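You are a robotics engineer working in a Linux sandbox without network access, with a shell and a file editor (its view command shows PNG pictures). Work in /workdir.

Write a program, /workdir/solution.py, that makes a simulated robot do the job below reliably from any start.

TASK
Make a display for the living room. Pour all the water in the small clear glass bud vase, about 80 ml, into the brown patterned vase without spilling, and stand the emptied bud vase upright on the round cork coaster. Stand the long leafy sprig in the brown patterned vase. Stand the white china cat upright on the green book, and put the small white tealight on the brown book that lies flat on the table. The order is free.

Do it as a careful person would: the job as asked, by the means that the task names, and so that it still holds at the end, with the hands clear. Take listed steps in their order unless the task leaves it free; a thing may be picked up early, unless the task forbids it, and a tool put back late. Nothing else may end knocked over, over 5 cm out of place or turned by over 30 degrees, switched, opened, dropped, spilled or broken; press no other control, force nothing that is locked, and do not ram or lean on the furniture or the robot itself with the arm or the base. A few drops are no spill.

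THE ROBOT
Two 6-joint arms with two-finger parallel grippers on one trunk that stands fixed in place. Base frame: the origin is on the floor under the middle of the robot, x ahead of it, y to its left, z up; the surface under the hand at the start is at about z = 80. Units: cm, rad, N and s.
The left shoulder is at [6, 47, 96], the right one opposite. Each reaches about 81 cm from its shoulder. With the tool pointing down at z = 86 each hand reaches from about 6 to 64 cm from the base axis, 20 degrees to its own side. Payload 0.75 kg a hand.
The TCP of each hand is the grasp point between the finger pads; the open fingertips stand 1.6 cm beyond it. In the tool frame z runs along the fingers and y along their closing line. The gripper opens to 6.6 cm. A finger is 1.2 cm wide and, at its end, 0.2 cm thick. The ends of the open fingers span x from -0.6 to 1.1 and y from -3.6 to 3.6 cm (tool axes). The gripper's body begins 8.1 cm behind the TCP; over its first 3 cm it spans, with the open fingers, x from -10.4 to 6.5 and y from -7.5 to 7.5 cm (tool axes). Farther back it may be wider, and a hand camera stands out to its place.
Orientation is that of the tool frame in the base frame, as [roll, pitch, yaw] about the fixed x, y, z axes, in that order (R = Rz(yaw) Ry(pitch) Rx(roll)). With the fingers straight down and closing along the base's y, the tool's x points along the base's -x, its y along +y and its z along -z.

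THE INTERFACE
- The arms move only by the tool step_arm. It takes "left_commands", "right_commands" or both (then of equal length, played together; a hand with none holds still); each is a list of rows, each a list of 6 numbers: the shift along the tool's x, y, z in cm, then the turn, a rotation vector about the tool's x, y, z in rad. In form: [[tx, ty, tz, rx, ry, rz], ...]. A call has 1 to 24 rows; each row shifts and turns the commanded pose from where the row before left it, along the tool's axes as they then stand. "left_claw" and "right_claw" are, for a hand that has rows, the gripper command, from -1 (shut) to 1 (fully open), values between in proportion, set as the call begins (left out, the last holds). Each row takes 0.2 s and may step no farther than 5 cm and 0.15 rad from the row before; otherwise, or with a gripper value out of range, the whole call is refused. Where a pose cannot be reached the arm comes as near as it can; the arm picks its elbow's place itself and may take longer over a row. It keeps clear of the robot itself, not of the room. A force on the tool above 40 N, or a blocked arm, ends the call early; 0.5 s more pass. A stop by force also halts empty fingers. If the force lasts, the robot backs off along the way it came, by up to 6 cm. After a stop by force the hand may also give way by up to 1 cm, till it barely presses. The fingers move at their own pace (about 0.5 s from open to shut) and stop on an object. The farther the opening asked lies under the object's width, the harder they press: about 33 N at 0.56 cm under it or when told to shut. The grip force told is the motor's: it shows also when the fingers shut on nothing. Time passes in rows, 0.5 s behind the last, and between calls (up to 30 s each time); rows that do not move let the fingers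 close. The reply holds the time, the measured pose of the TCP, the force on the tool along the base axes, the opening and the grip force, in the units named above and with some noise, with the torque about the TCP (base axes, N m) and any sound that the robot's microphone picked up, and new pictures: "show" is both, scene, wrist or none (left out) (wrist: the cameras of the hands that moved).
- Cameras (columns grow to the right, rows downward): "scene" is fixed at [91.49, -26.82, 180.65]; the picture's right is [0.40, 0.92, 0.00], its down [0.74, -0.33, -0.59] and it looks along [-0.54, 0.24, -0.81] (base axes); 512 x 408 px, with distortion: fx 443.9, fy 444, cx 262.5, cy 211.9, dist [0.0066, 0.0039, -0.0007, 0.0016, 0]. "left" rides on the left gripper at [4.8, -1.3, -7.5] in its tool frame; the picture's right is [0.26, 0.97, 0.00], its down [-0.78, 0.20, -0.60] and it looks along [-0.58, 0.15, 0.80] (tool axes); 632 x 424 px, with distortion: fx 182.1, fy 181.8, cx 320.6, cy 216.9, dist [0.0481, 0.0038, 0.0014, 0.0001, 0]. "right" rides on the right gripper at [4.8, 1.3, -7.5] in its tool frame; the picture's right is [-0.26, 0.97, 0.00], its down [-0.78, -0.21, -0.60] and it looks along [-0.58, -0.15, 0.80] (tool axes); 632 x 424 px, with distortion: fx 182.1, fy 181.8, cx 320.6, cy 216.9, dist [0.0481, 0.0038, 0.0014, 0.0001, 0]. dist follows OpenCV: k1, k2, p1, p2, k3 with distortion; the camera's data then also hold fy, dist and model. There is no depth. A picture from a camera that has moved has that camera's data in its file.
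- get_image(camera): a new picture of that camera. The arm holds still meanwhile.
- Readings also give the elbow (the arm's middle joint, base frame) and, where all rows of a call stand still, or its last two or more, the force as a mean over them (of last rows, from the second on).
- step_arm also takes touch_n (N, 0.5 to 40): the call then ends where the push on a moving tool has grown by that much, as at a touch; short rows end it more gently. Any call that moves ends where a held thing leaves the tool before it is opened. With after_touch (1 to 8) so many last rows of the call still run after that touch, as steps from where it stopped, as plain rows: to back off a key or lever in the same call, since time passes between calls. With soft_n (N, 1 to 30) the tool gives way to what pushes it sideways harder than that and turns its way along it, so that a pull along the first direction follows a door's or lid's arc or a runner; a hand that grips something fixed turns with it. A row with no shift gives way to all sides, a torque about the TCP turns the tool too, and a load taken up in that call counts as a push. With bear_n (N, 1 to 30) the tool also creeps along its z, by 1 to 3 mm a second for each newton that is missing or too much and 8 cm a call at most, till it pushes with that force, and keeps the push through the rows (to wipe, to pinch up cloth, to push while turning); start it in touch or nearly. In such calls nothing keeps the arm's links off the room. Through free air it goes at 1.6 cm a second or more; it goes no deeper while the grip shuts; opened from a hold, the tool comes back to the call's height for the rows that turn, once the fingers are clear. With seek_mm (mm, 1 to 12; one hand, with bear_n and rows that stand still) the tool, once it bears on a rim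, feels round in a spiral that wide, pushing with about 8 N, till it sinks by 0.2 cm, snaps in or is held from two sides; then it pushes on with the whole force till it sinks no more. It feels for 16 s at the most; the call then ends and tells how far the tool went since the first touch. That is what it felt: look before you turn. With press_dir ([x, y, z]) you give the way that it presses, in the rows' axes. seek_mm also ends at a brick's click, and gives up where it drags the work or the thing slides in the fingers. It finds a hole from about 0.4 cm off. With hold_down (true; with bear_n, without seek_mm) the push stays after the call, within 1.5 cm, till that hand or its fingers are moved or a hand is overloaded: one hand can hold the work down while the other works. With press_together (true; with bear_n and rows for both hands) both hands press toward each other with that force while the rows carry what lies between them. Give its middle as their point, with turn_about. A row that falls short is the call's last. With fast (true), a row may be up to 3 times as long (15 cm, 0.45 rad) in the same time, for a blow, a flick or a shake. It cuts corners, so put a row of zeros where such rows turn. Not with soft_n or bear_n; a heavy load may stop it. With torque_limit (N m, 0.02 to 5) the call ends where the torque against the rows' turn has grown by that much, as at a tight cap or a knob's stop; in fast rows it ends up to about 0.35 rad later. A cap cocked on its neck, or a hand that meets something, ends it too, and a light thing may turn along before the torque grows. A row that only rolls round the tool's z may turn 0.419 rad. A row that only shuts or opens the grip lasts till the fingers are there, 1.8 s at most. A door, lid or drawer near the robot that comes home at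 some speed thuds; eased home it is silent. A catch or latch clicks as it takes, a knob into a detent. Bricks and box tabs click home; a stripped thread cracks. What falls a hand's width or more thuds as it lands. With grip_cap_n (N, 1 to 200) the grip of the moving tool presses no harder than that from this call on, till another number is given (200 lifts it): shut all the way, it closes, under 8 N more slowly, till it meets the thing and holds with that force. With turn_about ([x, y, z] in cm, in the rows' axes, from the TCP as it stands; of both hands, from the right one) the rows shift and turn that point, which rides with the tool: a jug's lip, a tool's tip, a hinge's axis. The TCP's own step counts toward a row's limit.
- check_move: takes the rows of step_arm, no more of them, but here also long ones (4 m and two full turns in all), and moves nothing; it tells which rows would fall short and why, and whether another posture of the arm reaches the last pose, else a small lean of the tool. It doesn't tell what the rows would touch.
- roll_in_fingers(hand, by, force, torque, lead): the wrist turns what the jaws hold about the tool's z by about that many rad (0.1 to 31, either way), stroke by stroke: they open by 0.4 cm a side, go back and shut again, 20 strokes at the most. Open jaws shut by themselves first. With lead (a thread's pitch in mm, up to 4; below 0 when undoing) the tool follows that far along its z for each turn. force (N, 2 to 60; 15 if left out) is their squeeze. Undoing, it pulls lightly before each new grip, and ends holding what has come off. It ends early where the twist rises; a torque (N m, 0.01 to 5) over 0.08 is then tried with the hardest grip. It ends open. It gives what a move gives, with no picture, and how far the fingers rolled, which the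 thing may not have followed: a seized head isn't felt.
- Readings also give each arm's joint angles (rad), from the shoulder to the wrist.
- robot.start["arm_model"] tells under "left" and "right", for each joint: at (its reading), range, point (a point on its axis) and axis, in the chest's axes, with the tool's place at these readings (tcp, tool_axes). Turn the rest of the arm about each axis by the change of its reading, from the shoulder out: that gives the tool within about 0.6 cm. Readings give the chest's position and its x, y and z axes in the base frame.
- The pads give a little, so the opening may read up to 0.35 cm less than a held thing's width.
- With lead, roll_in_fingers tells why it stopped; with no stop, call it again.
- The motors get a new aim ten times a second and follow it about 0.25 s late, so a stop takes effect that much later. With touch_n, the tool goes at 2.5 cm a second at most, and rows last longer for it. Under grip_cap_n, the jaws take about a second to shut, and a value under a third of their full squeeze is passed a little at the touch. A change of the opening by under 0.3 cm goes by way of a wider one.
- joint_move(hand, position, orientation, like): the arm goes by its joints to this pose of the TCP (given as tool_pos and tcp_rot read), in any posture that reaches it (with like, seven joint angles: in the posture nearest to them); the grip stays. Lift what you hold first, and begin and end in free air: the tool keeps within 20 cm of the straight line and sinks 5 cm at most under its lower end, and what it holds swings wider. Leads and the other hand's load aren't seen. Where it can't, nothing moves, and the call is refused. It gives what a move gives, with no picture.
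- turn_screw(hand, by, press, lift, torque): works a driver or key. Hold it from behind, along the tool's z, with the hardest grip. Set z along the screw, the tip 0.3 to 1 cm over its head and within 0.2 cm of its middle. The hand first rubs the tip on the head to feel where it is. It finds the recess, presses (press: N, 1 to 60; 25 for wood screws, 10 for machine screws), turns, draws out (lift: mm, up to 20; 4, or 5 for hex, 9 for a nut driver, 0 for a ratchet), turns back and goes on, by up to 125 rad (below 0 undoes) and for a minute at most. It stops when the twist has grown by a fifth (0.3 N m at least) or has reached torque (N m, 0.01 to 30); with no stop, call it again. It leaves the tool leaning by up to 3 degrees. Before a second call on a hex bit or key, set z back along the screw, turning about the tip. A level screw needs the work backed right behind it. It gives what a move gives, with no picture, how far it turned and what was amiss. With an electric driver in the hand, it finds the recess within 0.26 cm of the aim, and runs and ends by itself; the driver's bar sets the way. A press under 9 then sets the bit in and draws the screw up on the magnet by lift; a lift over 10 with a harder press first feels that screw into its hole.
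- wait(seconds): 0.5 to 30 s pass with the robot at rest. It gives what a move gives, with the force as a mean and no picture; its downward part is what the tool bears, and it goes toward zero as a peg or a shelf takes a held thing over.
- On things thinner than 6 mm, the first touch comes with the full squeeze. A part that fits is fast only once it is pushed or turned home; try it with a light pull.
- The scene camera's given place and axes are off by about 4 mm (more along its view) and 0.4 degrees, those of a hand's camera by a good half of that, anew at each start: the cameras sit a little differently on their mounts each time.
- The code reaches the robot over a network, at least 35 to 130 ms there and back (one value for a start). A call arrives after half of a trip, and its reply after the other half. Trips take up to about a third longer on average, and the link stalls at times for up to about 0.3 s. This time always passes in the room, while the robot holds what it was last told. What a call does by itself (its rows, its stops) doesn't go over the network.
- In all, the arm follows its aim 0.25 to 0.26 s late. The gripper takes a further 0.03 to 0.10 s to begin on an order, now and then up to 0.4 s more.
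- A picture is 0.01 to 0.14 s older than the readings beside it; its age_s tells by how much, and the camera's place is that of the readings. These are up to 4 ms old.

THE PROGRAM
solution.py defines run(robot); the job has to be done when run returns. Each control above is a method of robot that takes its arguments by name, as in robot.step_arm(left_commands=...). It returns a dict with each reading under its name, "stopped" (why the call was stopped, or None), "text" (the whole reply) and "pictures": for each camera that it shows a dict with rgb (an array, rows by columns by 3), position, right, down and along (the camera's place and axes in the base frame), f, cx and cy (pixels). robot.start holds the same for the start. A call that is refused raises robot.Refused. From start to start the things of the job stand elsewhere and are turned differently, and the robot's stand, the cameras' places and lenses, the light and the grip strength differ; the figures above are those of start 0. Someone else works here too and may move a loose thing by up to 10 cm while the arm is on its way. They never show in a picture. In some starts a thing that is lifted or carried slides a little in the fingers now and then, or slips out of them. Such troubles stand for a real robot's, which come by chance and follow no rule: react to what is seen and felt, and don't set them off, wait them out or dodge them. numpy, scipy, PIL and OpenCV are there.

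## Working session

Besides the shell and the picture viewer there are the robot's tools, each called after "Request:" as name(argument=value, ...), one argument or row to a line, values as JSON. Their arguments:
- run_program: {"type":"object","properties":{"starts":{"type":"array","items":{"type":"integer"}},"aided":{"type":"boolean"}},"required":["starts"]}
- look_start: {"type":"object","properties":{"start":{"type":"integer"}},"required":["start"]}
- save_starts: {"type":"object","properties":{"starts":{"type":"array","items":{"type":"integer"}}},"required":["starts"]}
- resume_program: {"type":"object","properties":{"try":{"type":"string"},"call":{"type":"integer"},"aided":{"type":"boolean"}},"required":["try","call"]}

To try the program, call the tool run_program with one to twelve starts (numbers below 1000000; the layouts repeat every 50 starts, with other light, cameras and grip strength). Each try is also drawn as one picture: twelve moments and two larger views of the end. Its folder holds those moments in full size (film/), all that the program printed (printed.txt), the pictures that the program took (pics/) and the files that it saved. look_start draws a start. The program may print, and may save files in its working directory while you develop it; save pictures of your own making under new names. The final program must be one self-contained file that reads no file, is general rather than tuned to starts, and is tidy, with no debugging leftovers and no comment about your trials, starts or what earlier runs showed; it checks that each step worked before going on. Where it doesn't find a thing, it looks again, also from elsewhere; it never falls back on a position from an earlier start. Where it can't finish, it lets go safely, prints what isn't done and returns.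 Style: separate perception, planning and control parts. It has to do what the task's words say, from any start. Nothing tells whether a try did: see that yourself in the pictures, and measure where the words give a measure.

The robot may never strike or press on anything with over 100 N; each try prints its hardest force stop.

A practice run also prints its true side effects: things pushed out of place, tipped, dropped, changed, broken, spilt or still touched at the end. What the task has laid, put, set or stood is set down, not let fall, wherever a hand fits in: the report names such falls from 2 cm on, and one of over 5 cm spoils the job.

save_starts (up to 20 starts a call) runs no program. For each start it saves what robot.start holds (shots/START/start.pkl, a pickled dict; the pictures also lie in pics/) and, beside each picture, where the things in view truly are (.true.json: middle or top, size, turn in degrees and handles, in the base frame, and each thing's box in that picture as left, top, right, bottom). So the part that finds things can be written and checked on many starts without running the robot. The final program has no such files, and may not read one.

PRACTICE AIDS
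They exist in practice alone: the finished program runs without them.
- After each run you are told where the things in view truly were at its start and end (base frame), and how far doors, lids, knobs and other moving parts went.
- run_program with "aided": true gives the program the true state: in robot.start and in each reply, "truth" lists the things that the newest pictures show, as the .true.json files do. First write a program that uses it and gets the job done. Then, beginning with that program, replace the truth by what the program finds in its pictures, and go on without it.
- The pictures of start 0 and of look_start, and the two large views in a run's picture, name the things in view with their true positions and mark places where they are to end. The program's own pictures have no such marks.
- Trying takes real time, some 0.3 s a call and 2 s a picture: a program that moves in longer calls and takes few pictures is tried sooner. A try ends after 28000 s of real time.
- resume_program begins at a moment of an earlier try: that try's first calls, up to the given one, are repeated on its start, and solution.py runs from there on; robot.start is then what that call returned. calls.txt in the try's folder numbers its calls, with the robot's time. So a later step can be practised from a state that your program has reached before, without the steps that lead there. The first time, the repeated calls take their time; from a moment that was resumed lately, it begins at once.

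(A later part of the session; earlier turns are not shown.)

```bash
cd /workdir; cat > tools_truth.py <<'EOF'
import json,pickle,glob,numpy as np
def truth(i):
    T={}
    for cam in ['scene','left','right']:
        d=json.load(open(f'/workdir/shots/{i}/pics/000_{cam}.true.json'))
        for t in d['things']:
            n={'bud vase':'bud','brown patterned vase':'vase','coaster':'coaster','bay sprig':'sprig','white china cat':'cat','tealight':'tea'}.get(t['name'],t['name'])
            if n=='book': n='green' if t['centre'][1]>0 else 'brown'
            T.setdefault(n,t)
    return T
def start(i): return pickle.load(open(f'/workdir/shots/{i}/start.pkl','rb'))
EOF
python3 -c "
from tools_truth import *
import cv2
img=np.full((900,1400,3),255,np.uint8)
col=dict(bud=(255,0,0),vase=(0,80,160),coaster=(0,160,255),sprig=(0,160,0),cat=(120,120,120),tea=(255,0,255),green=(0,255,0),brown=(0,0,128))
for i in range(38):
    T=truth(i); s=start(i)
    f=lambda n: '%5.1f,%5.1f'%tuple(T[n]['centre'][:2]) if n in T else '     -     '
    d=lambda a,b: np.hypot(*(np.array(T[a]['centre'][:2])-T[b]['centre'][:2]))
    print('%2d'%i,'bud',f('bud'),'vase',f('vase'),'co',f('coaster'),'cat',f('cat'),'%4d'%T['cat']['yaw'],'tea',f('tea'),'spr',f('sprig'),T['sprig']['yaw'],'gr',f('green'),'| bv %.0f cv %.0f tv %.0f tc %.0f ov %.0f ob %.0f'%(d('bud','vase'),d('cat','vase'),d('tea','vase'),d('tea','cat'),d('coaster','vase'),d('coaster','bud')), [n for n in T if n not in col], np.round(s['pictures']['scene']['position']),s['pictures']['scene']['rgb'].shape[:2],s['pictures']['left']['f'])
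    for n,t in T.items():
        if n in col: cv2.circle(img,(int(700+t['centre'][1]*10),int(t['centre'][0]*10)),5,col[n],-1)
cv2.imwrite('view/lay.png',img)
"
```

```text
 0 bud  50.2,-13.7 vase  41.2,  0.6 co  34.8,-19.6 cat  28.9, 18.7   89 tea  38.2, 15.1 spr  60.1, -1.0 0.0 gr  33.5, 35.2 | bv 17 cv 22 tv 15 tc 10 ov 21 ob 16 [] [ 91. -27. 181.] (408, 512) 182.1
 1 bud  48.2,-14.7 vase  48.0, -2.0 co  35.0,-16.1 cat  39.6, 13.8  -63 tea  38.9,  5.1 spr  60.1, -6.0 0.0 gr  33.5, 30.3 | bv 13 cv 18 tv 12 tc 9 ov 19 ob 13 [] [ 90. -72. 206.] (408, 512) 182.1
 2 bud  46.9,-32.4 vase  49.3,-14.3 co  34.3,-15.3 cat  40.6,  8.3 -130 tea  37.2, -2.7 spr  60.1,-11.0 0.0 gr  33.5, 25.3 | bv 18 cv 24 tv 17 tc 12 ov 15 ob 21 [] [ 97. -41. 179.] (408, 512) 182.1
 3 bud  50.2,-24.4 vase  48.4, -3.2 co  32.5,-22.0 cat  32.0,  9.9   -1 tea  37.1,  1.1 spr  60.1,-11.0 0.0 gr  33.5, 25.3 | bv 21 cv 21 tv 12 tc 10 ov 25 ob 18 [] [ 97.  19. 184.] (408, 512) 182.1
 4 bud  48.1,-32.2 vase  48.0, -4.1 co  37.0,-25.7 cat  34.3,  7.5 -101 tea  38.8, -4.7 spr  60.1,-11.0 0.0 gr  33.5, 25.3 | bv 28 cv 18 tv 9 tc 13 ov 24 ob 13 [] [ 93.  54. 168.] (408, 512) 182.1
 5 bud  55.4,-23.1 vase  49.2, -4.1 co  39.4,-23.0 cat  36.2,  9.0   29 tea  38.2, -5.9 spr  65.1, -6.0 0.0 gr  38.5, 30.2 | bv 20 cv 18 tv 11 tc 15 ov 21 ob 16 [] [ 92.  27. 187.] (408, 512) 182.1
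 6 bud  55.4,-22.9 vase  49.7, -3.4 co  41.3,-23.7 cat  41.8, 15.2 -138 tea  36.8,  5.0 spr  65.1, -6.0 0.0 gr  38.5, 30.2 | bv 20 cv 20 tv 15 tc 11 ov 22 ob 14 [] [ 84. -44. 184.] (408, 512) 182.1
 7 bud  49.7,-19.9 vase  48.0, -6.2 co  33.6,-16.8 cat  36.0,  8.4 -171 tea  38.7,  1.2 spr  60.1, -6.0 0.0 gr  33.5, 30.3 | bv 14 cv 19 tv 12 tc 8 ov 18 ob 16 [] [ 87.  27. 187.] (408, 512) 182.1
 8 bud  46.9,-21.2 vase  46.4,  2.6 co  32.8,-11.1 cat  49.1, 15.9  -45 tea  39.7, 14.9 spr  60.1, -1.0 0.0 gr  33.5, 35.3 | bv 24 cv 14 tv 14 tc 9 ov 19 ob 17 [] [ 71.  70. 161.] (408, 512) 182.1
 9 bud  49.6,-30.3 vase  47.6, -3.7 co  35.8,-18.9 cat  33.5, 14.6 -125 tea  29.1, -8.0 spr  60.1, -6.0 0.0 gr  33.5, 30.2 | bv 27 cv 23 tv 19 tc 23 ov 19 ob 18 [] [ 72. -56. 181.] (408, 512) 182.1
10 bud  46.4,-28.8 vase  47.9, -8.0 co  33.5,-25.4 cat  48.4,  5.6   21 tea  28.9,  0.1 spr  60.1, -6.0 0.0 gr  33.5, 30.3 | bv 21 cv 14 tv 21 tc 20 ov 23 ob 13 [] [ 66.  81. 154.] (408, 512) 182.1
11 bud  50.5,-16.2 vase  48.6, -0.9 co  33.7,-17.2 cat  50.4, 12.5  175 tea  39.0, -4.0 spr  60.1, -6.0 0.0 gr  33.5, 30.2 | bv 15 cv 14 tv 10 tc 20 ov 22 ob 17 [] [ 88.  69. 153.] (408, 512) 182.1
12 bud  46.2,-16.0 vase  42.3,  0.9 co  32.6,-15.0 cat  36.3, 15.0   13 tea  31.3,  7.2 spr  60.1, -1.0 0.0 gr  33.5, 35.3 | bv 17 cv 15 tv 13 tc 9 ov 19 ob 14 [] [ 68. -69. 165.] (408, 512) 182.1
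13 bud  51.1,-30.0 vase  48.0, -2.0 co  33.6, -6.3 cat  41.4, 10.7 -128 tea  30.5,  8.6 spr  60.1, -6.0 0.0 gr  33.5, 30.2 | bv 28 cv 14 tv 20 tc 11 ov 15 ob 29 [] [ 67.  56. 182.] (408, 512) 182.1
14 bud  51.7,-29.3 vase  46.5, -4.2 co  39.1,-21.2 cat  43.1,  7.1 -169 tea  30.5, -5.0 spr  60.1, -6.0 0.0 gr  33.5, 30.2 | bv 26 cv 12 tv 16 tc 17 ov 19 ob 15 [] [ 70.  64. 173.] (408, 512) 182.1
15 bud  48.0,-16.1 vase  35.5, -9.3 co  33.6,-23.3 cat  44.8, 16.9  -32 tea  30.6,  9.0 spr  60.1, -6.0 0.0 gr  33.5, 30.2 | bv 14 cv 28 tv 19 tc 16 ov 14 ob 16 [] [ 63. -64. 178.] (408, 512) 182.1
16 bud  56.7,-32.3 vase  54.1, -4.6 co  44.6,-24.9 cat  37.6,  8.2 -170 tea  38.6, -5.4 spr  65.1,-11.0 0.0 gr  38.5, 25.3 | bv 28 cv 21 tv 16 tc 14 ov 22 ob 14 [] [ 29. -89. 159.] (408, 512) 182.1
17 bud  50.4,-24.1 vase  43.8, -9.7 co  37.3,-31.4 cat  54.4,  7.2   20 tea  43.4,  3.3 spr  65.1,-11.0 0.0 gr  38.5, 25.3 | bv 16 cv 20 tv 13 tc 12 ov 23 ob 15 [] [ 79.  59. 176.] (408, 512) 182.1
18 bud  46.8,-12.9 vase  48.7, -0.2 co  36.0,-22.1 cat  42.0, 16.0   74 tea  32.9, 10.6 spr  60.1, -6.0 0.0 gr  33.5, 30.2 | bv 13 cv 18 tv 19 tc 11 ov 25 ob 14 [] [ 81. -57. 175.] (408, 512) 182.1
19 bud  48.0,-24.3 vase  48.0, -8.8 co  32.4, -7.8 cat  43.7, 10.6  121 tea  34.2, 12.0 spr  60.1, -6.0 0.0 gr  33.5, 30.3 | bv 16 cv 20 tv 25 tc 10 ov 16 ob 23 [] [ 93. -15. 186.] (408, 512) 182.1
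20 bud  44.9,-20.1 vase  48.7, -9.6 co  34.5,-25.6 cat  49.6, 14.6 -160 tea  37.0,  4.9 spr  60.1, -6.0 0.0 gr  33.5, 30.3 | bv 11 cv 24 tv 19 tc 16 ov 21 ob 12 [] [ 51.  90. 203.] (408, 512) 182.1
21 bud  48.6,-26.8 vase  35.4,  3.8 co  33.7,-25.2 cat  49.5, 14.0 -162 tea  31.5, -9.7 spr  60.1, -6.0 0.0 gr  33.5, 30.2 | bv 33 cv 17 tv 14 tc 30 ov 29 ob 15 [] [ 58. -68. 176.] (408, 512) 182.1
22 bud  51.2,-25.8 vase  49.3, -1.9 co  37.9,-14.1 cat  44.7,  9.4  -17 tea  29.2, -3.8 spr  60.1, -6.0 0.0 gr  33.5, 30.3 | bv 24 cv 12 tv 20 tc 20 ov 17 ob 18 [] [ 81. -50. 180.] (408, 512) 182.1
23 bud  54.8,-23.9 vase  54.0,  3.3 co  37.3,-16.3 cat  39.0,  8.4    2 tea  37.8, -0.3 spr  65.1, -6.0 0.0 gr  38.5, 30.2 | bv 27 cv 16 tv 17 tc 9 ov 26 ob 19 [] [ 97. -88. 191.] (408, 512) 182.1
24 bud  46.5,-24.5 vase  48.3,-10.3 co  30.6,-24.2 cat  34.2,  4.8  105 tea  34.6,-12.5 spr  60.1,-11.0 0.0 gr  33.5, 25.3 | bv 14 cv 21 tv 14 tc 17 ov 23 ob 16 [] [ 96. -65. 160.] (408, 512) 182.1
25 bud  46.3,-23.1 vase  46.9, -5.3 co  33.0,-25.7 cat  43.8, 14.2  -47 tea  36.8, -0.1 spr  60.1, -6.0 0.0 gr  33.5, 30.3 | bv 18 cv 20 tv 11 tc 16 ov 25 ob 14 [] [ 73.  45. 186.] (408, 512) 182.1
26 bud  49.5,-21.3 vase  44.8,  2.5 co  32.6,-14.3 cat  31.9,  7.4   55 tea  29.3, -2.6 spr  60.1, -6.0 0.0 gr  33.5, 30.3 | bv 24 cv 14 tv 16 tc 10 ov 21 ob 18 [] [ 97.  10. 184.] (408, 512) 182.1
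27 bud  46.5,-29.3 vase  44.7,-12.1 co  32.7,-28.2 cat  42.0,  4.5  134 tea  31.8,  0.4 spr  60.1,-11.0 0.0 gr  33.5, 25.3 | bv 17 cv 17 tv 18 tc 11 ov 20 ob 14 [] [ 90.  26. 186.] (408, 512) 182.1
28 bud  50.8, -6.8 vase  48.8, 10.5 co  37.5,-17.2 cat  35.3, 10.5 -149 tea  37.0, -2.6 spr  60.1, -1.0 0.0 gr  33.5, 35.3 | bv 17 cv 14 tv 18 tc 13 ov 30 ob 17 [] [ 92.   2. 184.] (408, 512) 182.1
29 bud  43.1,-33.5 vase  45.0, -8.2 co  35.0,-23.0 cat  32.5, -1.8  151 tea  34.4,-12.5 spr  60.1,-11.0 0.0 gr  33.5, 25.2 | bv 25 cv 14 tv 11 tc 11 ov 18 ob 13 [] [ 55.  61. 182.] (408, 512) 182.1
30 bud  40.1,-33.7 vase  45.4,-10.8 co  32.3,-19.3 cat  50.1,  7.2  -42 tea  41.3, -0.9 spr  60.1,-11.0 0.0 gr  33.5, 25.2 | bv 24 cv 19 tv 11 tc 12 ov 16 ob 16 [] [ 56.  83. 155.] (408, 512) 182.1
31 bud  45.3,-33.0 vase  37.7, -8.7 co  34.0,-25.8 cat  47.4,  7.3 -140 tea  31.8,  1.8 spr  60.1,-11.0 0.0 gr  33.5, 25.2 | bv 25 cv 19 tv 12 tc 17 ov 17 ob 13 [] [ 65.  53. 185.] (408, 512) 182.1
32 bud  48.5,-22.0 vase  46.5,  0.3 co  33.6, -7.7 cat  34.7, 19.2  136 tea  29.1,  4.0 spr  60.1, -1.0 0.0 gr  33.5, 35.2 | bv 22 cv 22 tv 18 tc 16 ov 15 ob 21 [] [ 97.  -9. 181.] (408, 512) 182.1
33 bud  49.4,-19.5 vase  47.7, -5.7 co  31.2,-18.5 cat  49.1, 10.1 -173 tea  32.5, -2.4 spr  60.1,-11.0 0.0 gr  33.5, 25.3 | bv 14 cv 16 tv 16 tc 21 ov 21 ob 18 [] [ 93. -63. 165.] (408, 512) 182.1
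34 bud  56.1,-24.0 vase  50.1, -3.2 co  41.2,-17.0 cat  45.2, 16.6  103 tea  35.0, -3.4 spr  65.1, -6.0 0.0 gr  38.5, 30.2 | bv 22 cv 20 tv 15 tc 22 ov 16 ob 16 [] [ 45. -64. 183.] (408, 512) 182.1
35 bud  47.6,-13.9 vase  45.2, -0.8 co  34.2,-14.5 cat  40.6, 11.5  -72 tea  29.0,  9.2 spr  60.1, -6.0 0.0 gr  33.5, 30.2 | bv 13 cv 13 tv 19 tc 12 ov 18 ob 13 [] [ 95.  29. 180.] (408, 512) 182.1
36 bud  54.4,-29.7 vase  53.3,-12.2 co  37.9,-29.9 cat  51.1,  8.3  -11 tea  37.9,  3.8 spr  65.1,-11.0 0.0 gr  38.5, 25.3 | bv 18 cv 21 tv 22 tc 14 ov 23 ob 17 [] [ 58.  76. 167.] (408, 512) 182.1
37 bud  50.6,-31.0 vase  48.6,  2.7 co  41.2,-15.7 cat  35.4,  0.7 -137 tea  29.0, -9.8 spr  60.1, -6.0 0.0 gr  33.5, 30.2 | bv 34 cv 13 tv 23 tc 12 ov 20 ob 18 [] [ 97.  42. 171.] (408, 512) 182.1
```

```bash
cd /workdir; mkdir -p dev; cat > dev/kin.py <<'EOF'
import numpy as np
from scipy.spatial.transform import Rotation as Rot
UPPER=np.array([5.955,0,30.0]); FORE=30.0; HAND=20.0
LIM=np.array([[-3.054,3.054],[-1.815,1.221],[0.035,3.106],[-3.054,3.054],[-1.832,2.199],[-3.054,3.054]])
def Ry(a): c,s=np.cos(a),np.sin(a); return np.array([[c,0,s],[0,1,0],[-s,0,c]])
def Rz(a): c,s=np.cos(a),np.sin(a); return np.array([[c,-s,0],[s,c,0],[0,0,1]])
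def Rx(a): c,s=np.cos(a),np.sin(a); return np.array([[1,0,0],[0,c,-s],[0,s,c]])
SH={'left':np.array([6,47,96.]),'right':np.array([6,-47,96.])}
def canon(side,q7):
    q=np.array(q7,float)[[0,1,3,4,5,6]]
    if side=='left': q=q*[-1,1,1,-1,1,-1]
    return q
def uncanon(side,q):
    q=np.array(q,float)
    if side=='left': q=q*[-1,1,1,-1,1,-1]
    return [float(v) for v in np.insert(q,2,0.0)]
def fk(side,q,full=False):
    R1=Rz(q[0]); e=SH[side]+R1@Ry(q[1])@UPPER
    R2=R1@Ry(q[1]+q[2]); w=e+R2[:,2]*FORE
    R=R2@Rz(q[3])@Ry(q[4])@Rz(q[5]); p=w+R[:,2]*HAND
    return (p,R,e,w) if full else (p,R)
def wrap(a): return (a+np.pi)%(2*np.pi)-np.pi
def ik(side,p,R,near=None):
    w=p-R[:,2]*HAND-SH[side]
    q0=np.arctan2(w[1],w[0]); r=np.hypot(w[0],w[1]); d=np.linalg.norm(w); L=np.linalg.norm(UPPER)
    if d>L+FORE-0.05: return None
    a=np.arctan2(r,w[2])-np.arccos((L*L+d*d-FORE**2)/(2*L*d))
    f=np.arctan2(r,w[2])+np.arccos((FORE**2+d*d-L*L)/(2*FORE*d))
    q1=a-np.arctan2(UPPER[0],UPPER[2]); q2=f-q1
    M=(Rz(q0)@Ry(f)).T@R
    out=[]
    for s in (1,-1):
        q4=s*np.arccos(np.clip(M[2,2],-1,1))
        q3=np.arctan2(s*M[1,2],s*M[0,2]) if abs(q4)>1e-4 else 0.
        N=(Rz(q3)@Ry(q4)).T@M
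        q=np.array([q0,q1,q2,q3,q4,np.arctan2(N[1,0],N[0,0])])
        if np.all(q>=LIM[:,0]) and np.all(q<=LIM[:,1]): out.append(q)
    if not out: return None
    ref=np.zeros(6) if near is None else near
    return min(out,key=lambda q:abs(q[3]-ref[3])+(0 if near is None else abs(q[5]-ref[5])))
def radial(side,p,pitch,roll=0.):
    """tool in the arm's plane, pitched below the horizontal"""
    d=np.array(p,float)-SH[side]
    return Rz(np.arctan2(d[1],d[0]))@Ry(np.pi/2+pitch)@Rz(roll)
def rpy(R): return [float(v) for v in Rot.from_matrix(R).as_euler('xyz')]
def from_rpy(v): return Rot.from_euler('xyz',v).as_matrix()
EOF
cat > dev/exp1.py <<'EOF'
import pickle,time,os
LOG=[]
def keep(tag,r):
    LOG.append((tag,r)); return r
def pose(r,s): return np.array(r[s+'_tool_pos']),from_rpy(r[s+'_tcp_rot'])
def run(robot):
    print(os.getcwd(),os.listdir('.'),[a for a in dir(robot) if not a.startswith('__')])
    print(robot.start.keys())
    keep('start',robot.start)
    s='right'
    for k in range(3):
        r=robot.step_arm(right_commands=[[0,0,0,0,0,0]]); print(r['t'],r['right_tool_pos'],r['right_tcp_rot'])
    print(r['text']); print(r.keys())
    r=robot.get_image(camera='left'); print(r['text']); print(r.keys())
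    print(robot.check_move(right_commands=[[-50,0,0,0,0,0]]))
    P=[('right',(30,-30,115),90,0),('right',(42,-22,112),90,0),('right',(42,-8,112),80,0),('right',(35,-35,100),90,0),('right',(35,-35,100),90,90),('right',(35,-35,100),90,-90),
       ('right',(55,-10,108),60,0),('right',(45,-30,108),30,0),('right',(45,-15,112),10,0),('right',(45,-15,112),10,90),('right',(45,-15,112),10,-90),('right',(45,-15,114),20,170),('right',(30,-45,115),90,0),
       ('left',(33,30,110),90,0),('left',(33,18,100),90,0),('left',(40,5,112),90,0),('left',(33,33,95),90,0),('left',(33,33,95),90,90),('left',(50,15,108),60,0)]
    for s,p,pit,roll in P:
        p=np.array(p,float); R=radial(s,p,np.radians(pit),np.radians(roll)); q=ik(s,p,R)
        if q is None: print('no ik',s,p); continue
        t0=time.time()
        try: r=robot.joint_move(hand=s,position=list(p),orientation=rpy(R),like=uncanon(s,q))
        except robot.Refused as e: print('refused',e); continue
        t1=time.time()
        pm,Rm=pose(r,s)
        print(s,p,pit,roll,'t',r['t'],'err',np.round(pm-p,2),np.round(np.degrees(Rot.from_matrix(Rm@R.T).as_rotvec()),1),'dq',np.round(np.degrees(canon(s,r[s+'_joint angles'])-q),1),'F',r[s+'_contact_force'],r['stopped'])
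        r=robot.step_arm(**{s+'_commands':[[0]*6]},show='both')
        pm,Rm=pose(r,s)
        print('    ',np.round(pm-p,2),list(r['pictures']),'real',round(t1-t0,1),round(time.time()-t1,1))
        keep((s,p,R),r)
    print(r['text'])
    pickle.dump(LOG,open('log.pkl','wb'))
EOF
cat dev/kin.py dev/exp1.py > solution.py
```

```text
(no output)
```

Request:
run_program(
  starts=[0],
  aided=true,
)

```text
start 0: the program ran to its end; ended at 53 s after 39 calls; force stops 0; side effects: none; picture: runs/003_start0/film.png
truly, at the start (base frame, cm): bud vase middle [50.2, -13.7, 87.5], turned -172.0 degrees; brown patterned vase middle [41.2, 0.6, 89.5], turned 103.0 degrees; coaster middle [34.8, -19.6, 80.3], turned -23.0 degrees; bay sprig middle [60.1, -1.0, 80.5], turned 0.0 degrees; white china cat middle [28.9, 18.7, 85.1], turned 89.0 degrees; book middle [33.5, 35.2, 81.2], turned -180.0 degrees; tealight middle [38.2, 15.1, 80.8], turned -89.0 degrees; book middle [33.5, -36.8, 81.2], turned -180.0 degrees
truly, at the end (base frame, cm): bud vase middle [50.2, -13.7, 87.5], turned -172.0 degrees; brown patterned vase middle [41.2, 0.6, 89.5], turned 103.0 degrees; coaster middle [34.8, -19.6, 80.3], turned -23.0 degrees; bay sprig middle [60.1, -1.0, 80.5], turned 0.0 degrees; white china cat middle [28.9, 18.7, 85.1], turned 89.0 degrees; book middle [33.5, 35.2, 81.2], turned -180.0 degrees; tealight middle [38.2, 15.1, 80.8], turned -89.0 degrees; book middle [33.5, -36.8, 81.2], turned -180.0 degrees; steel nail middle [71.6, 9.2, 80.6], turned 6.0 degrees; steel nail middle [73.4, 14.7, 80.6], turned 68.0 degrees; steel nail middle [73.6, 12.9, 80.6], turned 62.0 degrees; nail dish middle [74.0, 12.0, 80.8], turned -90.0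 degrees; steel nail middle [74.3, 8.9, 80.6], turned -155.0 degrees; steel nail middle [74.2, 16.9, 80.6], turned 98.0 degrees; gilt-framed field picture middle [66.9, 34.0, 80.9], turned -90.0 degrees; steel nail middle [76.4, 8.8, 80.6], turned 172.0 degrees
truly, parts that move: water mister trigger turns from 0 (shut) to 20 (open) degrees: -0 at the start, -0 to -0 on the way, -0 at the end
  0.9  0.1] dq [-0.1  0.1  0.6 -1.2  0.3  1.1] F [-6.9, -6.0, -0.3] None
     [-0.06 -0.16 -0.72] ['scene', 'right'] real 2.2 2.4
right [ 45. -15. 112.] 10 -90 t 31.6 err [-0.03 -0.12 -0.61] [-0.4  0.6 -0.1] dq [-0.1  0.2  0.5  0.4  0.1 -0.3] F [-5.6, -3.2, 2.5] None
     [ 0.   -0.15 -0.62] ['scene', 'right'] real 3.5 2.4
right [ 45. -15. 114.] 20 170 t 36.5 err [ 0.25  0.11 -1.9 ] [-1.5  1.4  0. ] dq [-0.2  1.4  0.9  0.8 -0.4 -1.1] F [-1.2, 0.1, -7.2] None
     [ 0.25  0.12 -1.87] ['scene', 'right'] real 5.8 2.3
right [ 30. -45. 115.] 90 0 t 40.3 err [ 0.36  0.12 -0.94] [-0.2  1.9 -0.1] dq [ 0.2  1.4  0.8  0.  -0.2  0.2] F [2.0, 2.4, -8.1] None
     [ 0.32  0.09 -0.91] ['scene', 'right'] real 3.7 2.5
left [ 33.  30. 110.] 90 0 t 42.6 err [-0.01  0.16  0.08] [0.1 0.  0.1] dq [ 0.2 -0.1 -0.   0.1  0.2  0.1] F [1.5, -0.1, 7.0] None
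     [-0.06  0.13  0.03] ['scene', 'left'] real 1.5 2.1
left [ 33.  18. 100.] 90 0 t 44.5 err [0.07 0.22 0.01] [0.3 0.2 0.4] dq [ 0.2  0.1 -0.2  0.   0.6 -0.1] F [1.5, -1.4, 6.0] None
     [ 0.04  0.13 -0.06] ['scene', 'left'] real 1.2 2.5
no ik left [ 40.   5. 112.]
left [33. 33. 95.] 90 0 t 46.7 err [ 0.01 -0.11 -0.82] [ 0.7  1.6 -0.4] dq [-0.2  1.9 -0.3 -0.1  0.3  0.3] F [12.4, -7.1, 0.3] None
     [-0.08 -0.02 -0.86] ['scene', 'left'] real 2.1 2.2
left [33. 33. 95.] 90 90 t 49.5 err [-0.08  0.03 -0.81] [0.9 1.5 0.5] dq [-0.1  1.5  0.1  0.1  0.1 -0.5] F [8.7, -4.9, -1.0] None
     [-0.09  0.03 -0.81] ['scene', 'left'] real 2.1 2.5
left [ 50.  15. 108.] 60 0 t 52.3 err [-0.14  0.35 -0.91] [0.9 1.1 0.1] dq [0.2 0.1 1.1 0.  0.1 0.2] F [-15.2, 11.2, -6.0] None
     [-0.11  0.24 -0.81] ['scene', 'left'] real 2.3 2.5
t: 53.1
left_tool_pos: [49.89, 15.24, 107.19]
left_tcp_rot: [3.141, 0.503, 2.513]
left_contact_force: [-15.5, 10.8, -7.0]
left_mean force: [-15.44, 11.35, -7.47]
left_torque: [0.17, 0.16, -0.03]
left_opening: 6.6
left_grip_force: 0.1
left_joint angles: [0.627, 0.302, 0.0, 1.208, 0.0, 1.129, -0.002]
left_elbow: [17.65, 38.46, 122.9]
right_tool_pos: [30.3, -44.95, 114.32]
right_tcp_rot: [3.14, -0.026, -3.058]
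right_contact_force: [4.7, 1.7, -0.3]
right_mean force: [4.56, 1.24, -1.18]
right_torque: [-0.04, -0.16, -0.04]
right_opening: 6.59
right_grip_force: 0.1
right_joint angles: [0.084, -0.326, 0.0, 1.628, 0.002, 1.868, 0.0]
right_elbow: [1.8, -47.79, 126.05]
left joints allow a turn about the tool's z of: [2.967, -2.967]
chest position: [-0.01, 0.0, 95.99]
chest axes: [[1.0, 0.0, 0.0], [0.0, 1.0, 0.0], [0.0, 0.0, 1.0]]
```

```bash
cd /workdir; ls runs runs/003_start0 runs/003_start0/pics | head -40; head -c 6000 runs/003_start0/printed.txt; cat runs/003_start0/calls.txt | head -8
```

```text
runs:
003_start0

runs/003_start0:
calls.txt
film
film.png
log.pkl
pics
printed.txt
solution.py

runs/003_start0/pics:
000_left.json
000_left.png
000_right.json
000_right.png
000_scene.json
000_scene.png
004_left.json
004_left.png
007_right.json
007_right.png
007_scene.json
007_scene.png
009_right.json
009_right.png
009_scene.json
009_scene.png
011_right.json
011_right.png
011_scene.json
011_scene.png
013_right.json
013_right.png
013_scene.json
013_scene.png
015_right.json
015_right.png
015_scene.json
/workdir/runs/003_start0 ['.link', 'solution.py', 'printed.txt', 'pics'] ['Refused', '_answer', '_n', 'start']
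dict_keys(['stopped', 'text', 't', 'left_tool_pos', 'left_tcp_rot', 'left_contact_force', 'left_torque', 'left_opening', 'left_grip_force', 'left_joint angles', 'left_elbow', 'right_tool_pos', 'right_tcp_rot', 'right_contact_force', 'right_torque', 'right_opening', 'right_grip_force', 'right_joint angles', 'right_elbow', 'chest position', 'chest axes', 'truth', 'pictures', 'arm_model'])
0.8 [26.17, -12.53, 119.65] [-3.136, -0.005, -3.139]
1.6 [26.17, -12.54, 119.66] [-3.136, -0.004, -3.139]
2.4 [26.17, -12.54, 119.67] [-3.136, -0.004, -3.139]
t: 2.4
left_tool_pos: [30.05, 47.03, 119.35]
left_tcp_rot: [3.138, -0.007, -3.14]
left_contact_force: [-0.4, 2.0, -1.0]
left_mean force: [-1.13, 1.25, -1.48]
left_torque: [-0.08, -0.06, -0.03]
left_opening: 6.6
left_grip_force: 0.0
left_joint angles: [0.002, -0.29, 0.0, 1.417, -0.003, 2.023, 0.002]
left_elbow: [3.13, 47.24, 126.42]
right_tool_pos: [26.17, -12.54, 119.67]
right_tcp_rot: [-3.136, -0.004, -3.139]
right_contact_force: [-5.6, -10.0, -10.3]
right_mean force: [-5.32, -9.27, -11.17]
right_torque: [0.29, -0.25, -0.03]
right_opening: 6.59
right_grip_force: 0.2
right_joint angles: [1.04, 0.339, 0.0, 0.618, 0.002, 2.192, 1.038]
right_elbow: [13.94, -33.66, 122.23]
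right joints allow a turn about the tool's z of: [1.92, -4.014]
chest position: [-0.01, 0.0, 95.99]
chest axes: [[1.0, 0.0, 0.0], [0.0, 1.0, 0.0], [0.0, 0.0, 1.0]]
dict_keys(['stopped', 'text', 't', 'left_tool_pos', 'left_tcp_rot', 'left_contact_force', 'left_mean force', 'left_torque', 'left_opening', 'left_grip_force', 'left_joint angles', 'left_elbow', 'right_tool_pos', 'right_tcp_rot', 'right_contact_force', 'right_mean force', 'right_torque', 'right_opening', 'right_grip_force', 'right_joint angles', 'right_elbow', "right joints allow a turn about the tool's z of", 'chest position', 'chest axes', 'truth', 'pictures'])
taken
dict_keys(['stopped', 'text', 'taken', 'truth', 'pictures'])
{'stopped': None, 'text': 'right hand would fall short: row 1 (row 1: joint 5 at its end (1 is at the shoulder); short by 49.0 cm and 0.0 rad; no clear posture reaches the last pose from here)', 'right hand would fall short': 'row 1 (row 1: joint 5 at its end (1 is at the shoulder); short by 49.0 cm and 0.0 rad; no clear posture reaches the last pose from here)', 'truth': [{'name': 'bud vase', 'centre': [50.2, -13.7, 87.5], 'size': [6.9, 6.9, 15.0], 'yaw': -172.0, 'tilt': 0, 'foot_top_z': [80.0, 95.0]}, {'name': 'brown patterned vase', 'centre': [41.2, 0.6, 89.5], 'size': [9.9, 9.6, 19.0], 'yaw': 103.0, 'tilt': 0, 'foot_top_z': [80.0, 99.0]}, {'name': 'coaster', 'centre': [34.8, -19.6, 80.3], 'size': [10.0, 10.0, 0.6], 'yaw': -23.0, 'tilt': 0, 'foot_top_z': [80.0, 80.6]}, {'name': 'bay sprig', 'centre': [60.1, -1.0, 80.5], 'size': [7.1, 1.2, 36.0], 'yaw': 0.0, 'tilt': 90, 'foot_top_z': [79.6, 81.3]}, {'name': 'white china cat', 'centre': [28.9, 18.7, 85.1], 'size': [8.2, 5.1, 10.3], 'yaw': 89.0, 'tilt': 0, 'foot_top_z': [80.0, 90.3]}, {'name': 'book', 'centre': [33.5, 35.2, 81.2], 'size':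 [2.4, 15.0, 21.0], 'yaw': -180.0, 'tilt': 90, 'foot_top_z': [80.0, 82.4]}, {'name': 'tealight', 'centre': [38.2, 15.1, 80.8], 'size': [3.8, 3.8, 1.7], 'yaw': -89.0, 'tilt': 0, 'foot_top_z': [80.0, 81.7]}, {'name': 'book', 'centre': [33.5, -36.8, 81.2], 'size': [2.4, 15.0, 21.0], 'yaw': -180.0, 'tilt': 90, 'foot_top_z': [80.0, 82.4]}], 'pictures': {}}
right [ 30. -30. 115.] 90 0 t 4.4 err [ 0.31  0.38 -0.81] [-1.2  1.6 -0.1] dq [ 0.2  1.8 -0.2  0.   0.4  0.3] F [10.3, 7.8, 10.2] None
     [ 0.3   0.34 -0.86] ['scene', 'right'] real 2.0 2.3
right [ 42. -22. 112.] 90 0 t 6.7 err [-0.17  0.13 -0.52] [-0.4  0.5  0.3] dq [ 0.3 -0.1  1.2 -0.1 -0.5 -0.1] F [-15.1, -10.8, -13.4] None
     [-0.11  0.16 -0.47] ['scene', 'right'] real 1.8 2.4
no ik right [ 42.  -8. 112.]
right [ 35. -35. 100.] 90 0 t 9.5 err [ 0.    0.19 -0.92] [-0.7  1.8  0.3] dq [ 0.3  1.8 -0.1  0.   0.2  0. ] F [13.0, 5.9, 2.8] None
     [ 0.01  0.16 -0.93] ['scene', 'right'] real 2.5 2.6
right [ 35. -35. 100.] 90 90 t 12.3 err [ 0.    0.09 -0.95] [-0.7  1.6  0.6] dq [ 0.1  1.6  0.2  0.1 -0.1 -0.6] F [5.4, 3.5, -3.2] None
     [-0.01  0.09 -0.94] ['scene', 'right'] real 2.2 2.3
right [ 35. -35. 100.] 90 -90 t 16.2 err [-0.02  0.07 -0.93] [-0.5  1.6 -0.4] dq [ 0.   1.5  0.3  0.1 -0.1  0.3] F [10.5, 5.5, 1.0] None
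     [-0.03  0.06 -0.93] ['scene', 'right'] real 3.7 2.7
right [ 55. -10. 108.] 60 0 t 19.3 err [-0.04 -0.29 -0.92] [-0.9  1.2  0.1] dq [-0.3  0.3  0.9  0.2  0.4 -0.5] F [-21.4, -17.1, -9.6] None
     [-0.03 -0.27 -0.9 ] ['scene', 'right'] real 2.9 2.5
right [ 45. -30. 108.] 30 0 t 22.7 err [ 0.19  0.26 -1.31] [-0.7  2.1  0.1] dq [ 0.2  1.7 -0.2 -0.1  0.7  0.3] F [12.5, 7.3, 2.4] None
     [ 0.17  0.25 -1.32] ['scene', 'right'] real 3.5 2.5
right [ 45. -15. 112.] 10 0 t 24.8 err [-0.05 -0.36 -0.93] [-0.8  1.3 -0.1] dq [-0.5  0.   0.8 -1.8  0.7  1.9] F [-9.3, -8.1, -0.9] None
     [-0.06 -0.31 -0.89] ['scene', 'right'] real 1.9 2.4
right [ 45. -15. 112.] 10 90 t 27.6 err [-0.11 -0.13 -0.74] [-0.7  0.9  0.1] dq [-0.1  0.1  0.6 -1.2  0.3  1.1] F [-6.9, -6.0, -0.3] None
     [-0.06 -0.16 -0.72] ['scene', 'right'] real 2.2 2.4
right [ 45. -15. 112.] 10 -90 t 31.6 err [-0.03 -0.12 -0.61] [-0.4  0.6 -0.1] dq [-0.1  0.2  0.5  0.4  0.1 -0.3] F [-5.6, -3.2, 2.5] None
     [ 0.   -0.15 -0.62] ['scene', 'right'] real 3.5 2.4
right [ 45. -15. 114.] 20 170 t 36.5 err [ 0.25  0.11 -1.9 ] [-1.5  1.4  0. ] dq [-0.2  1.4  0.9  0.8 -0.4 -1.1] F [-1.2, 0.1, -7.2] None
     [ 0.25  0.12 -1.87] ['scene', 'right'] real 5.8 2.3
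right [ 30. -45. 115.] 90 0 t 40.3 err [ 0.36  0.12 -0.94] [-0.2  1.9 -0.1] dq [ 0.2  1.4  0.8  0.  -0.2  0.2] F [2.0, 2.4, -8.1] None
     [ 0.32  0.09 -0.91] ['scene', 'right'] real 3.7 2.5
left [ 33.  30. 110.] 90 0 t 42.6 err [-0.01  0.16  0.08] [0.1 0.  0.1] dq [ 0.2 -0.1 -0.   0.1  0.2  0.1] F [1.5, -0.1, 7.0] None
     [-0.06  0.13  01 0.8 s step_arm
2 1.6 s step_arm
3 2.4 s step_arm
4 2.5 s get_image
5 2.6 s check_move
6 4.4 s joint_move
7 5.2 s step_arm
8 6.7 s joint_move
```

```bash
cd /workdir; cat > dev/mos.py <<'EOF'
import cv2,sys,numpy as np
def mosaic(ims,out,cols=3,scale=1.0,labels=None):
    ims=[cv2.imread(i) if isinstance(i,str) else i for i in ims]
    if scale!=1: ims=[cv2.resize(i,None,fx=scale,fy=scale,interpolation=cv2.INTER_CUBIC if scale>1 else cv2.INTER_AREA) for i in ims]
    h=max(i.shape[0] for i in ims); w=max(i.shape[1] for i in ims)
    rows=-(-len(ims)//cols); M=np.zeros((rows*h,cols*w,3),np.uint8)
    for k,i in enumerate(ims):
        i=np.ascontiguousarray(i.copy())
        if labels: cv2.putText(i,str(labels[k]),(3,14),0,0.5,(0,255,255),1)
        M[k//cols*h:k//cols*h+i.shape[0],k%cols*w:k%cols*w+i.shape[1]]=i
    cv2.imwrite(out,M)
if __name__=='__main__':
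    fs=sys.argv[4:]
    mosaic(fs,sys.argv[1],int(sys.argv[2]),float(sys.argv[3]),[f.split('/')[-1][:-4] for f in fs])
EOF
cd runs/003_start0/pics; ls *.png | tr '\n' ' '; python3 ../../../dev/mos.py /workdir/view/a.png 3 1 007_right.png 009_right.png 011_right.png 017_right.png 019_right.png 021_right.png 023_right.png 027_right.png 033_left.png
```

```text
000_left.png 000_right.png 000_scene.png 004_left.png 007_right.png 007_scene.png 009_right.png 009_scene.png 011_right.png 011_scene.png 013_right.png 013_scene.png 015_right.png 015_scene.png 017_right.png 017_scene.png 019_right.png 019_scene.png 021_right.png 021_scene.png 023_right.png 023_scene.png 025_right.png 025_scene.png 027_right.png 027_scene.png 029_right.png 029_scene.png 031_left.png 031_scene.png 033_left.png 033_scene.png 035_left.png 035_scene.png 037_left.png 037_scene.png 039_left.png 039_scene.png 
```

View /workdir/view/a.png

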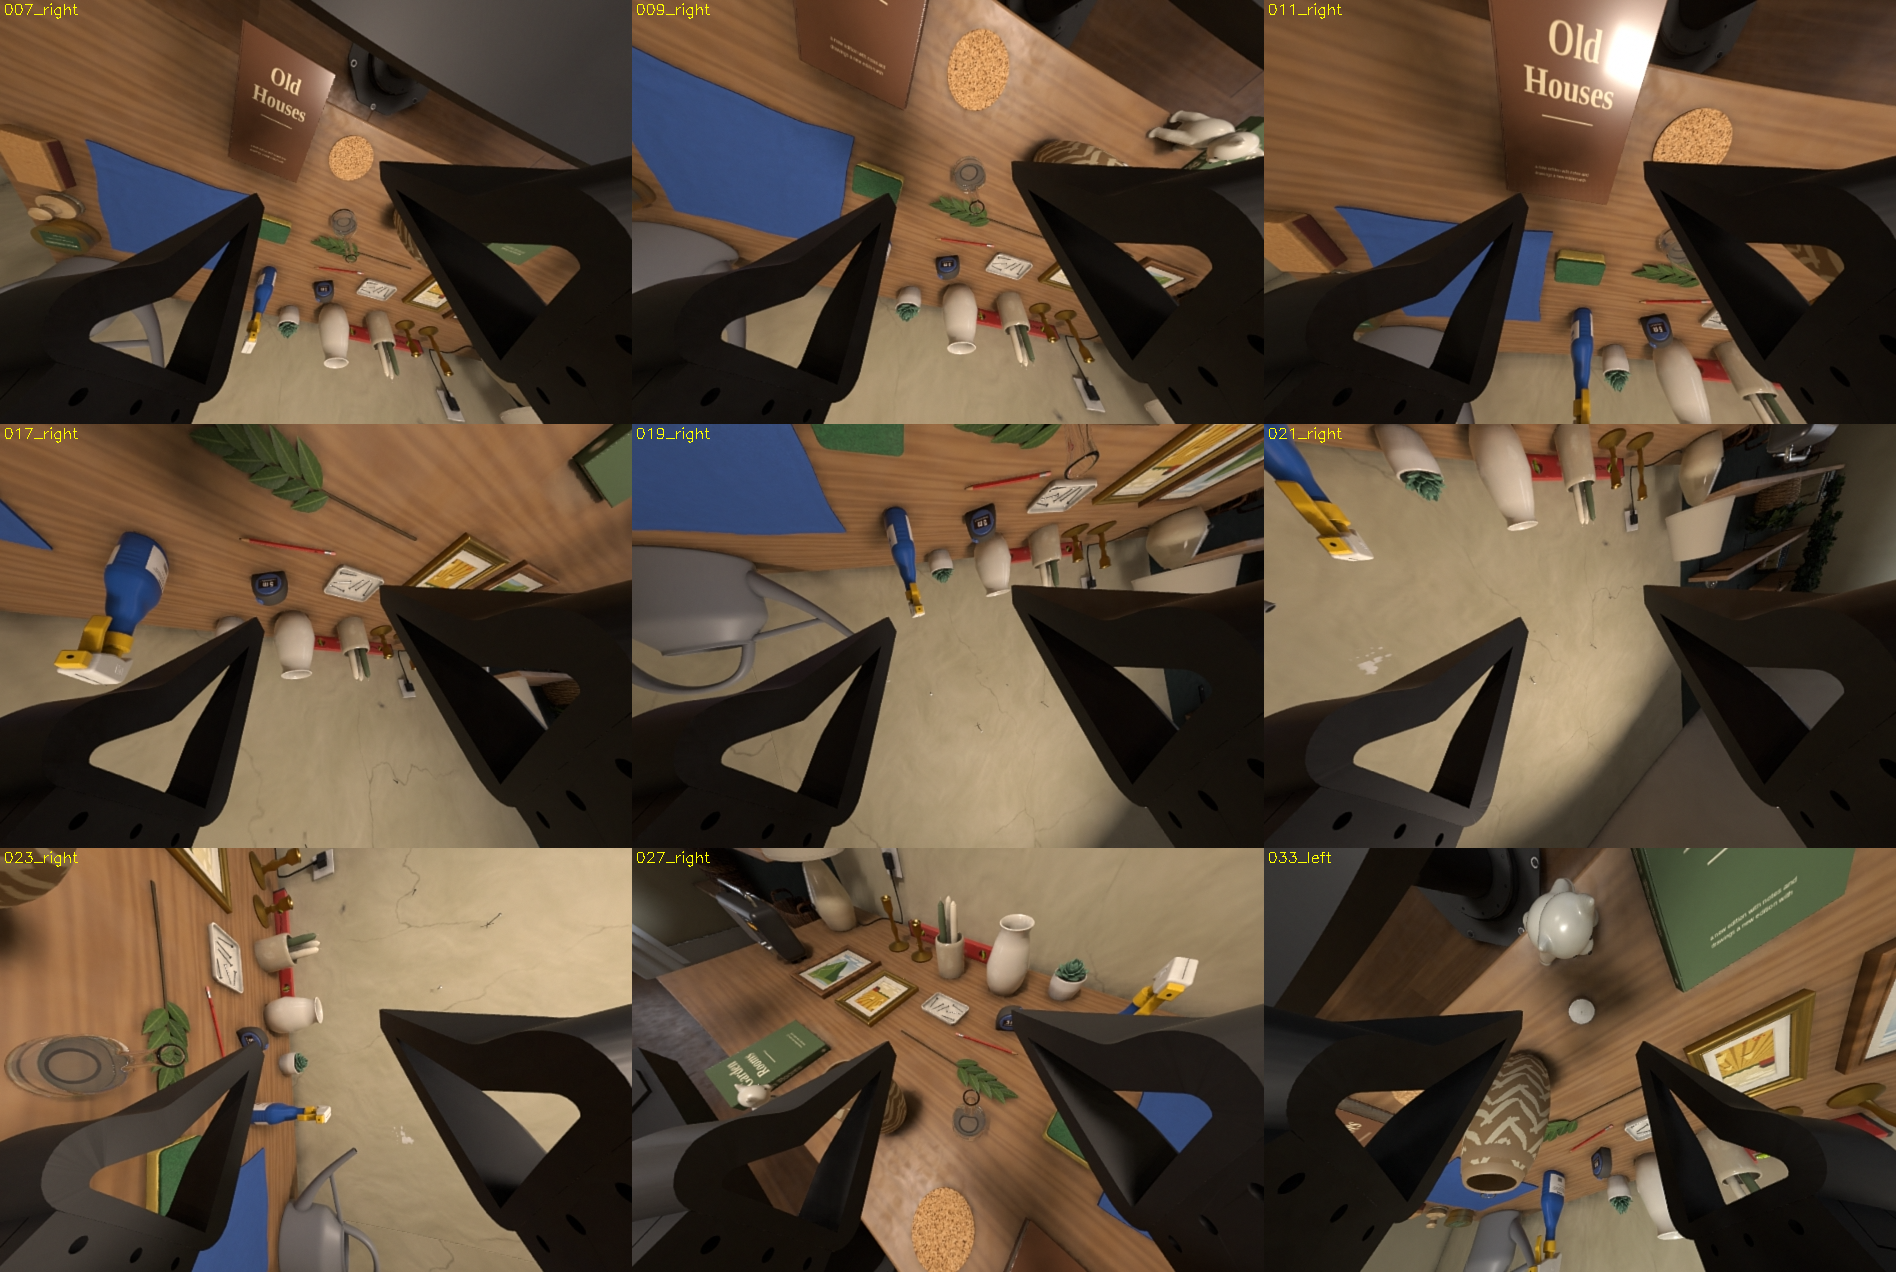

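```bash
cd /workdir; cat > dev/camlib.py <<'EOF'
import numpy as np, cv2
from scipy.spatial.transform import Rotation as Rot
class Cam:
    def __init__(s,pic):
        s.rgb=pic['rgb']; s.p=np.array(pic['position'],float)
        R=np.array([pic['right'],pic['down'],pic['along']],float).T
        U,_,V=np.linalg.svd(R); s.R=U@V
        s.K=np.array([[pic['f'],0,pic['cx']],[0,pic.get('fy',pic['f']),pic['cy']],[0,0,1]]); s.dist=np.array(pic.get('dist',np.zeros(5)),float)
    def project(s,P):
        P=np.asarray(P,float); c=(P-s.p)@s.R; z=np.maximum(c[...,2],1e-3); x=c[...,0]/z; y=c[...,1]/z
        k1,k2,p1,p2,k3=s.dist; r2=np.minimum(x*x+y*y,25); g=1+r2*(k1+r2*(k2+r2*k3))
        u=x*g+2*p1*x*y+p2*(r2+2*x*x); v=y*g+p1*(r2+2*y*y)+2*p2*x*y
        return np.stack([u*s.K[0,0]+s.K[0,2],v*s.K[1,1]+s.K[1,2]],-1)
    def rays(s,uv):
        uv=np.asarray(uv,float); n=cv2.undistortPointsIter(uv.reshape(-1,1,2),s.K,s.dist,None,None,(3,30,1e-8)).reshape(-1,2)
        d=np.c_[n,np.ones(len(n))]@s.R.T
        return (d/np.linalg.norm(d,axis=1,keepdims=True)).reshape(uv.shape[:-1]+(3,))
    def on_plane(s,uv,z):
        d=s.rays(uv); return s.p+d*((z-s.p[2])/d[...,2:])
    def top(s,x0,x1,y0,y1,z,res):
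        X,Y=np.meshgrid(np.arange(x0,x1,res),np.arange(y0,y1,res),indexing='ij')
        uv=s.project(np.stack([X,Y,np.full_like(X,z)],-1)).astype(np.float32)
        return cv2.remap(s.rgb,uv[...,0],uv[...,1],cv2.INTER_CUBIC)
EOF
python3 -c "
import sys; sys.path.insert(0,'dev')
from camlib import *; from mos import mosaic; import pickle
L=pickle.load(open('runs/003_start0/log.pkl','rb'))
print(L[1][1]['truth'][:2]); print(L[1][1]['pictures']['right'].keys())
ims=[Cam(L[0][1]['pictures']['scene']).top(15,95,-60,55,80,0.2)[...,::-1]]
for k in [1,2,3,6,7,11,13,14]:
    tag,r=L[k]; c=Cam(r['pictures'][tag[0]]); ims.append(c.top(15,95,-60,55,80,0.2)[...,::-1])
ims=[np.ascontiguousarray(i) for i in ims]
for i in ims:
    cv2.circle(i,(int((-19.6+60)*5),int((34.8-15)*5)),25,(0,255,0),1)
    cv2.circle(i,(int((15.1+60)*5),int((38.2-15)*5)),9,(0,255,0),1)
    cv2.line(i,(int((-19+60)*5),int((60.1-15)*5)),(int((17+60)*5),int((60.1-15)*5)),(0,0,255),1)
mosaic(ims,'view/a.png',3)
"
```

```text
[{'name': 'bud vase', 'centre': [50.2, -13.7, 87.5], 'size': [6.9, 6.9, 15.0], 'yaw': -172.0, 'tilt': 0, 'foot_top_z': [80.0, 95.0]}, {'name': 'brown patterned vase', 'centre': [41.2, 0.6, 89.5], 'size': [9.9, 9.6, 19.0], 'yaw': 103.0, 'tilt': 0, 'foot_top_z': [80.0, 99.0]}]
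dict_keys(['position', 'right', 'down', 'along', 'f', 'cx', 'cy', 'fy', 'dist', 'model', 'age_s', 'rgb'])
```

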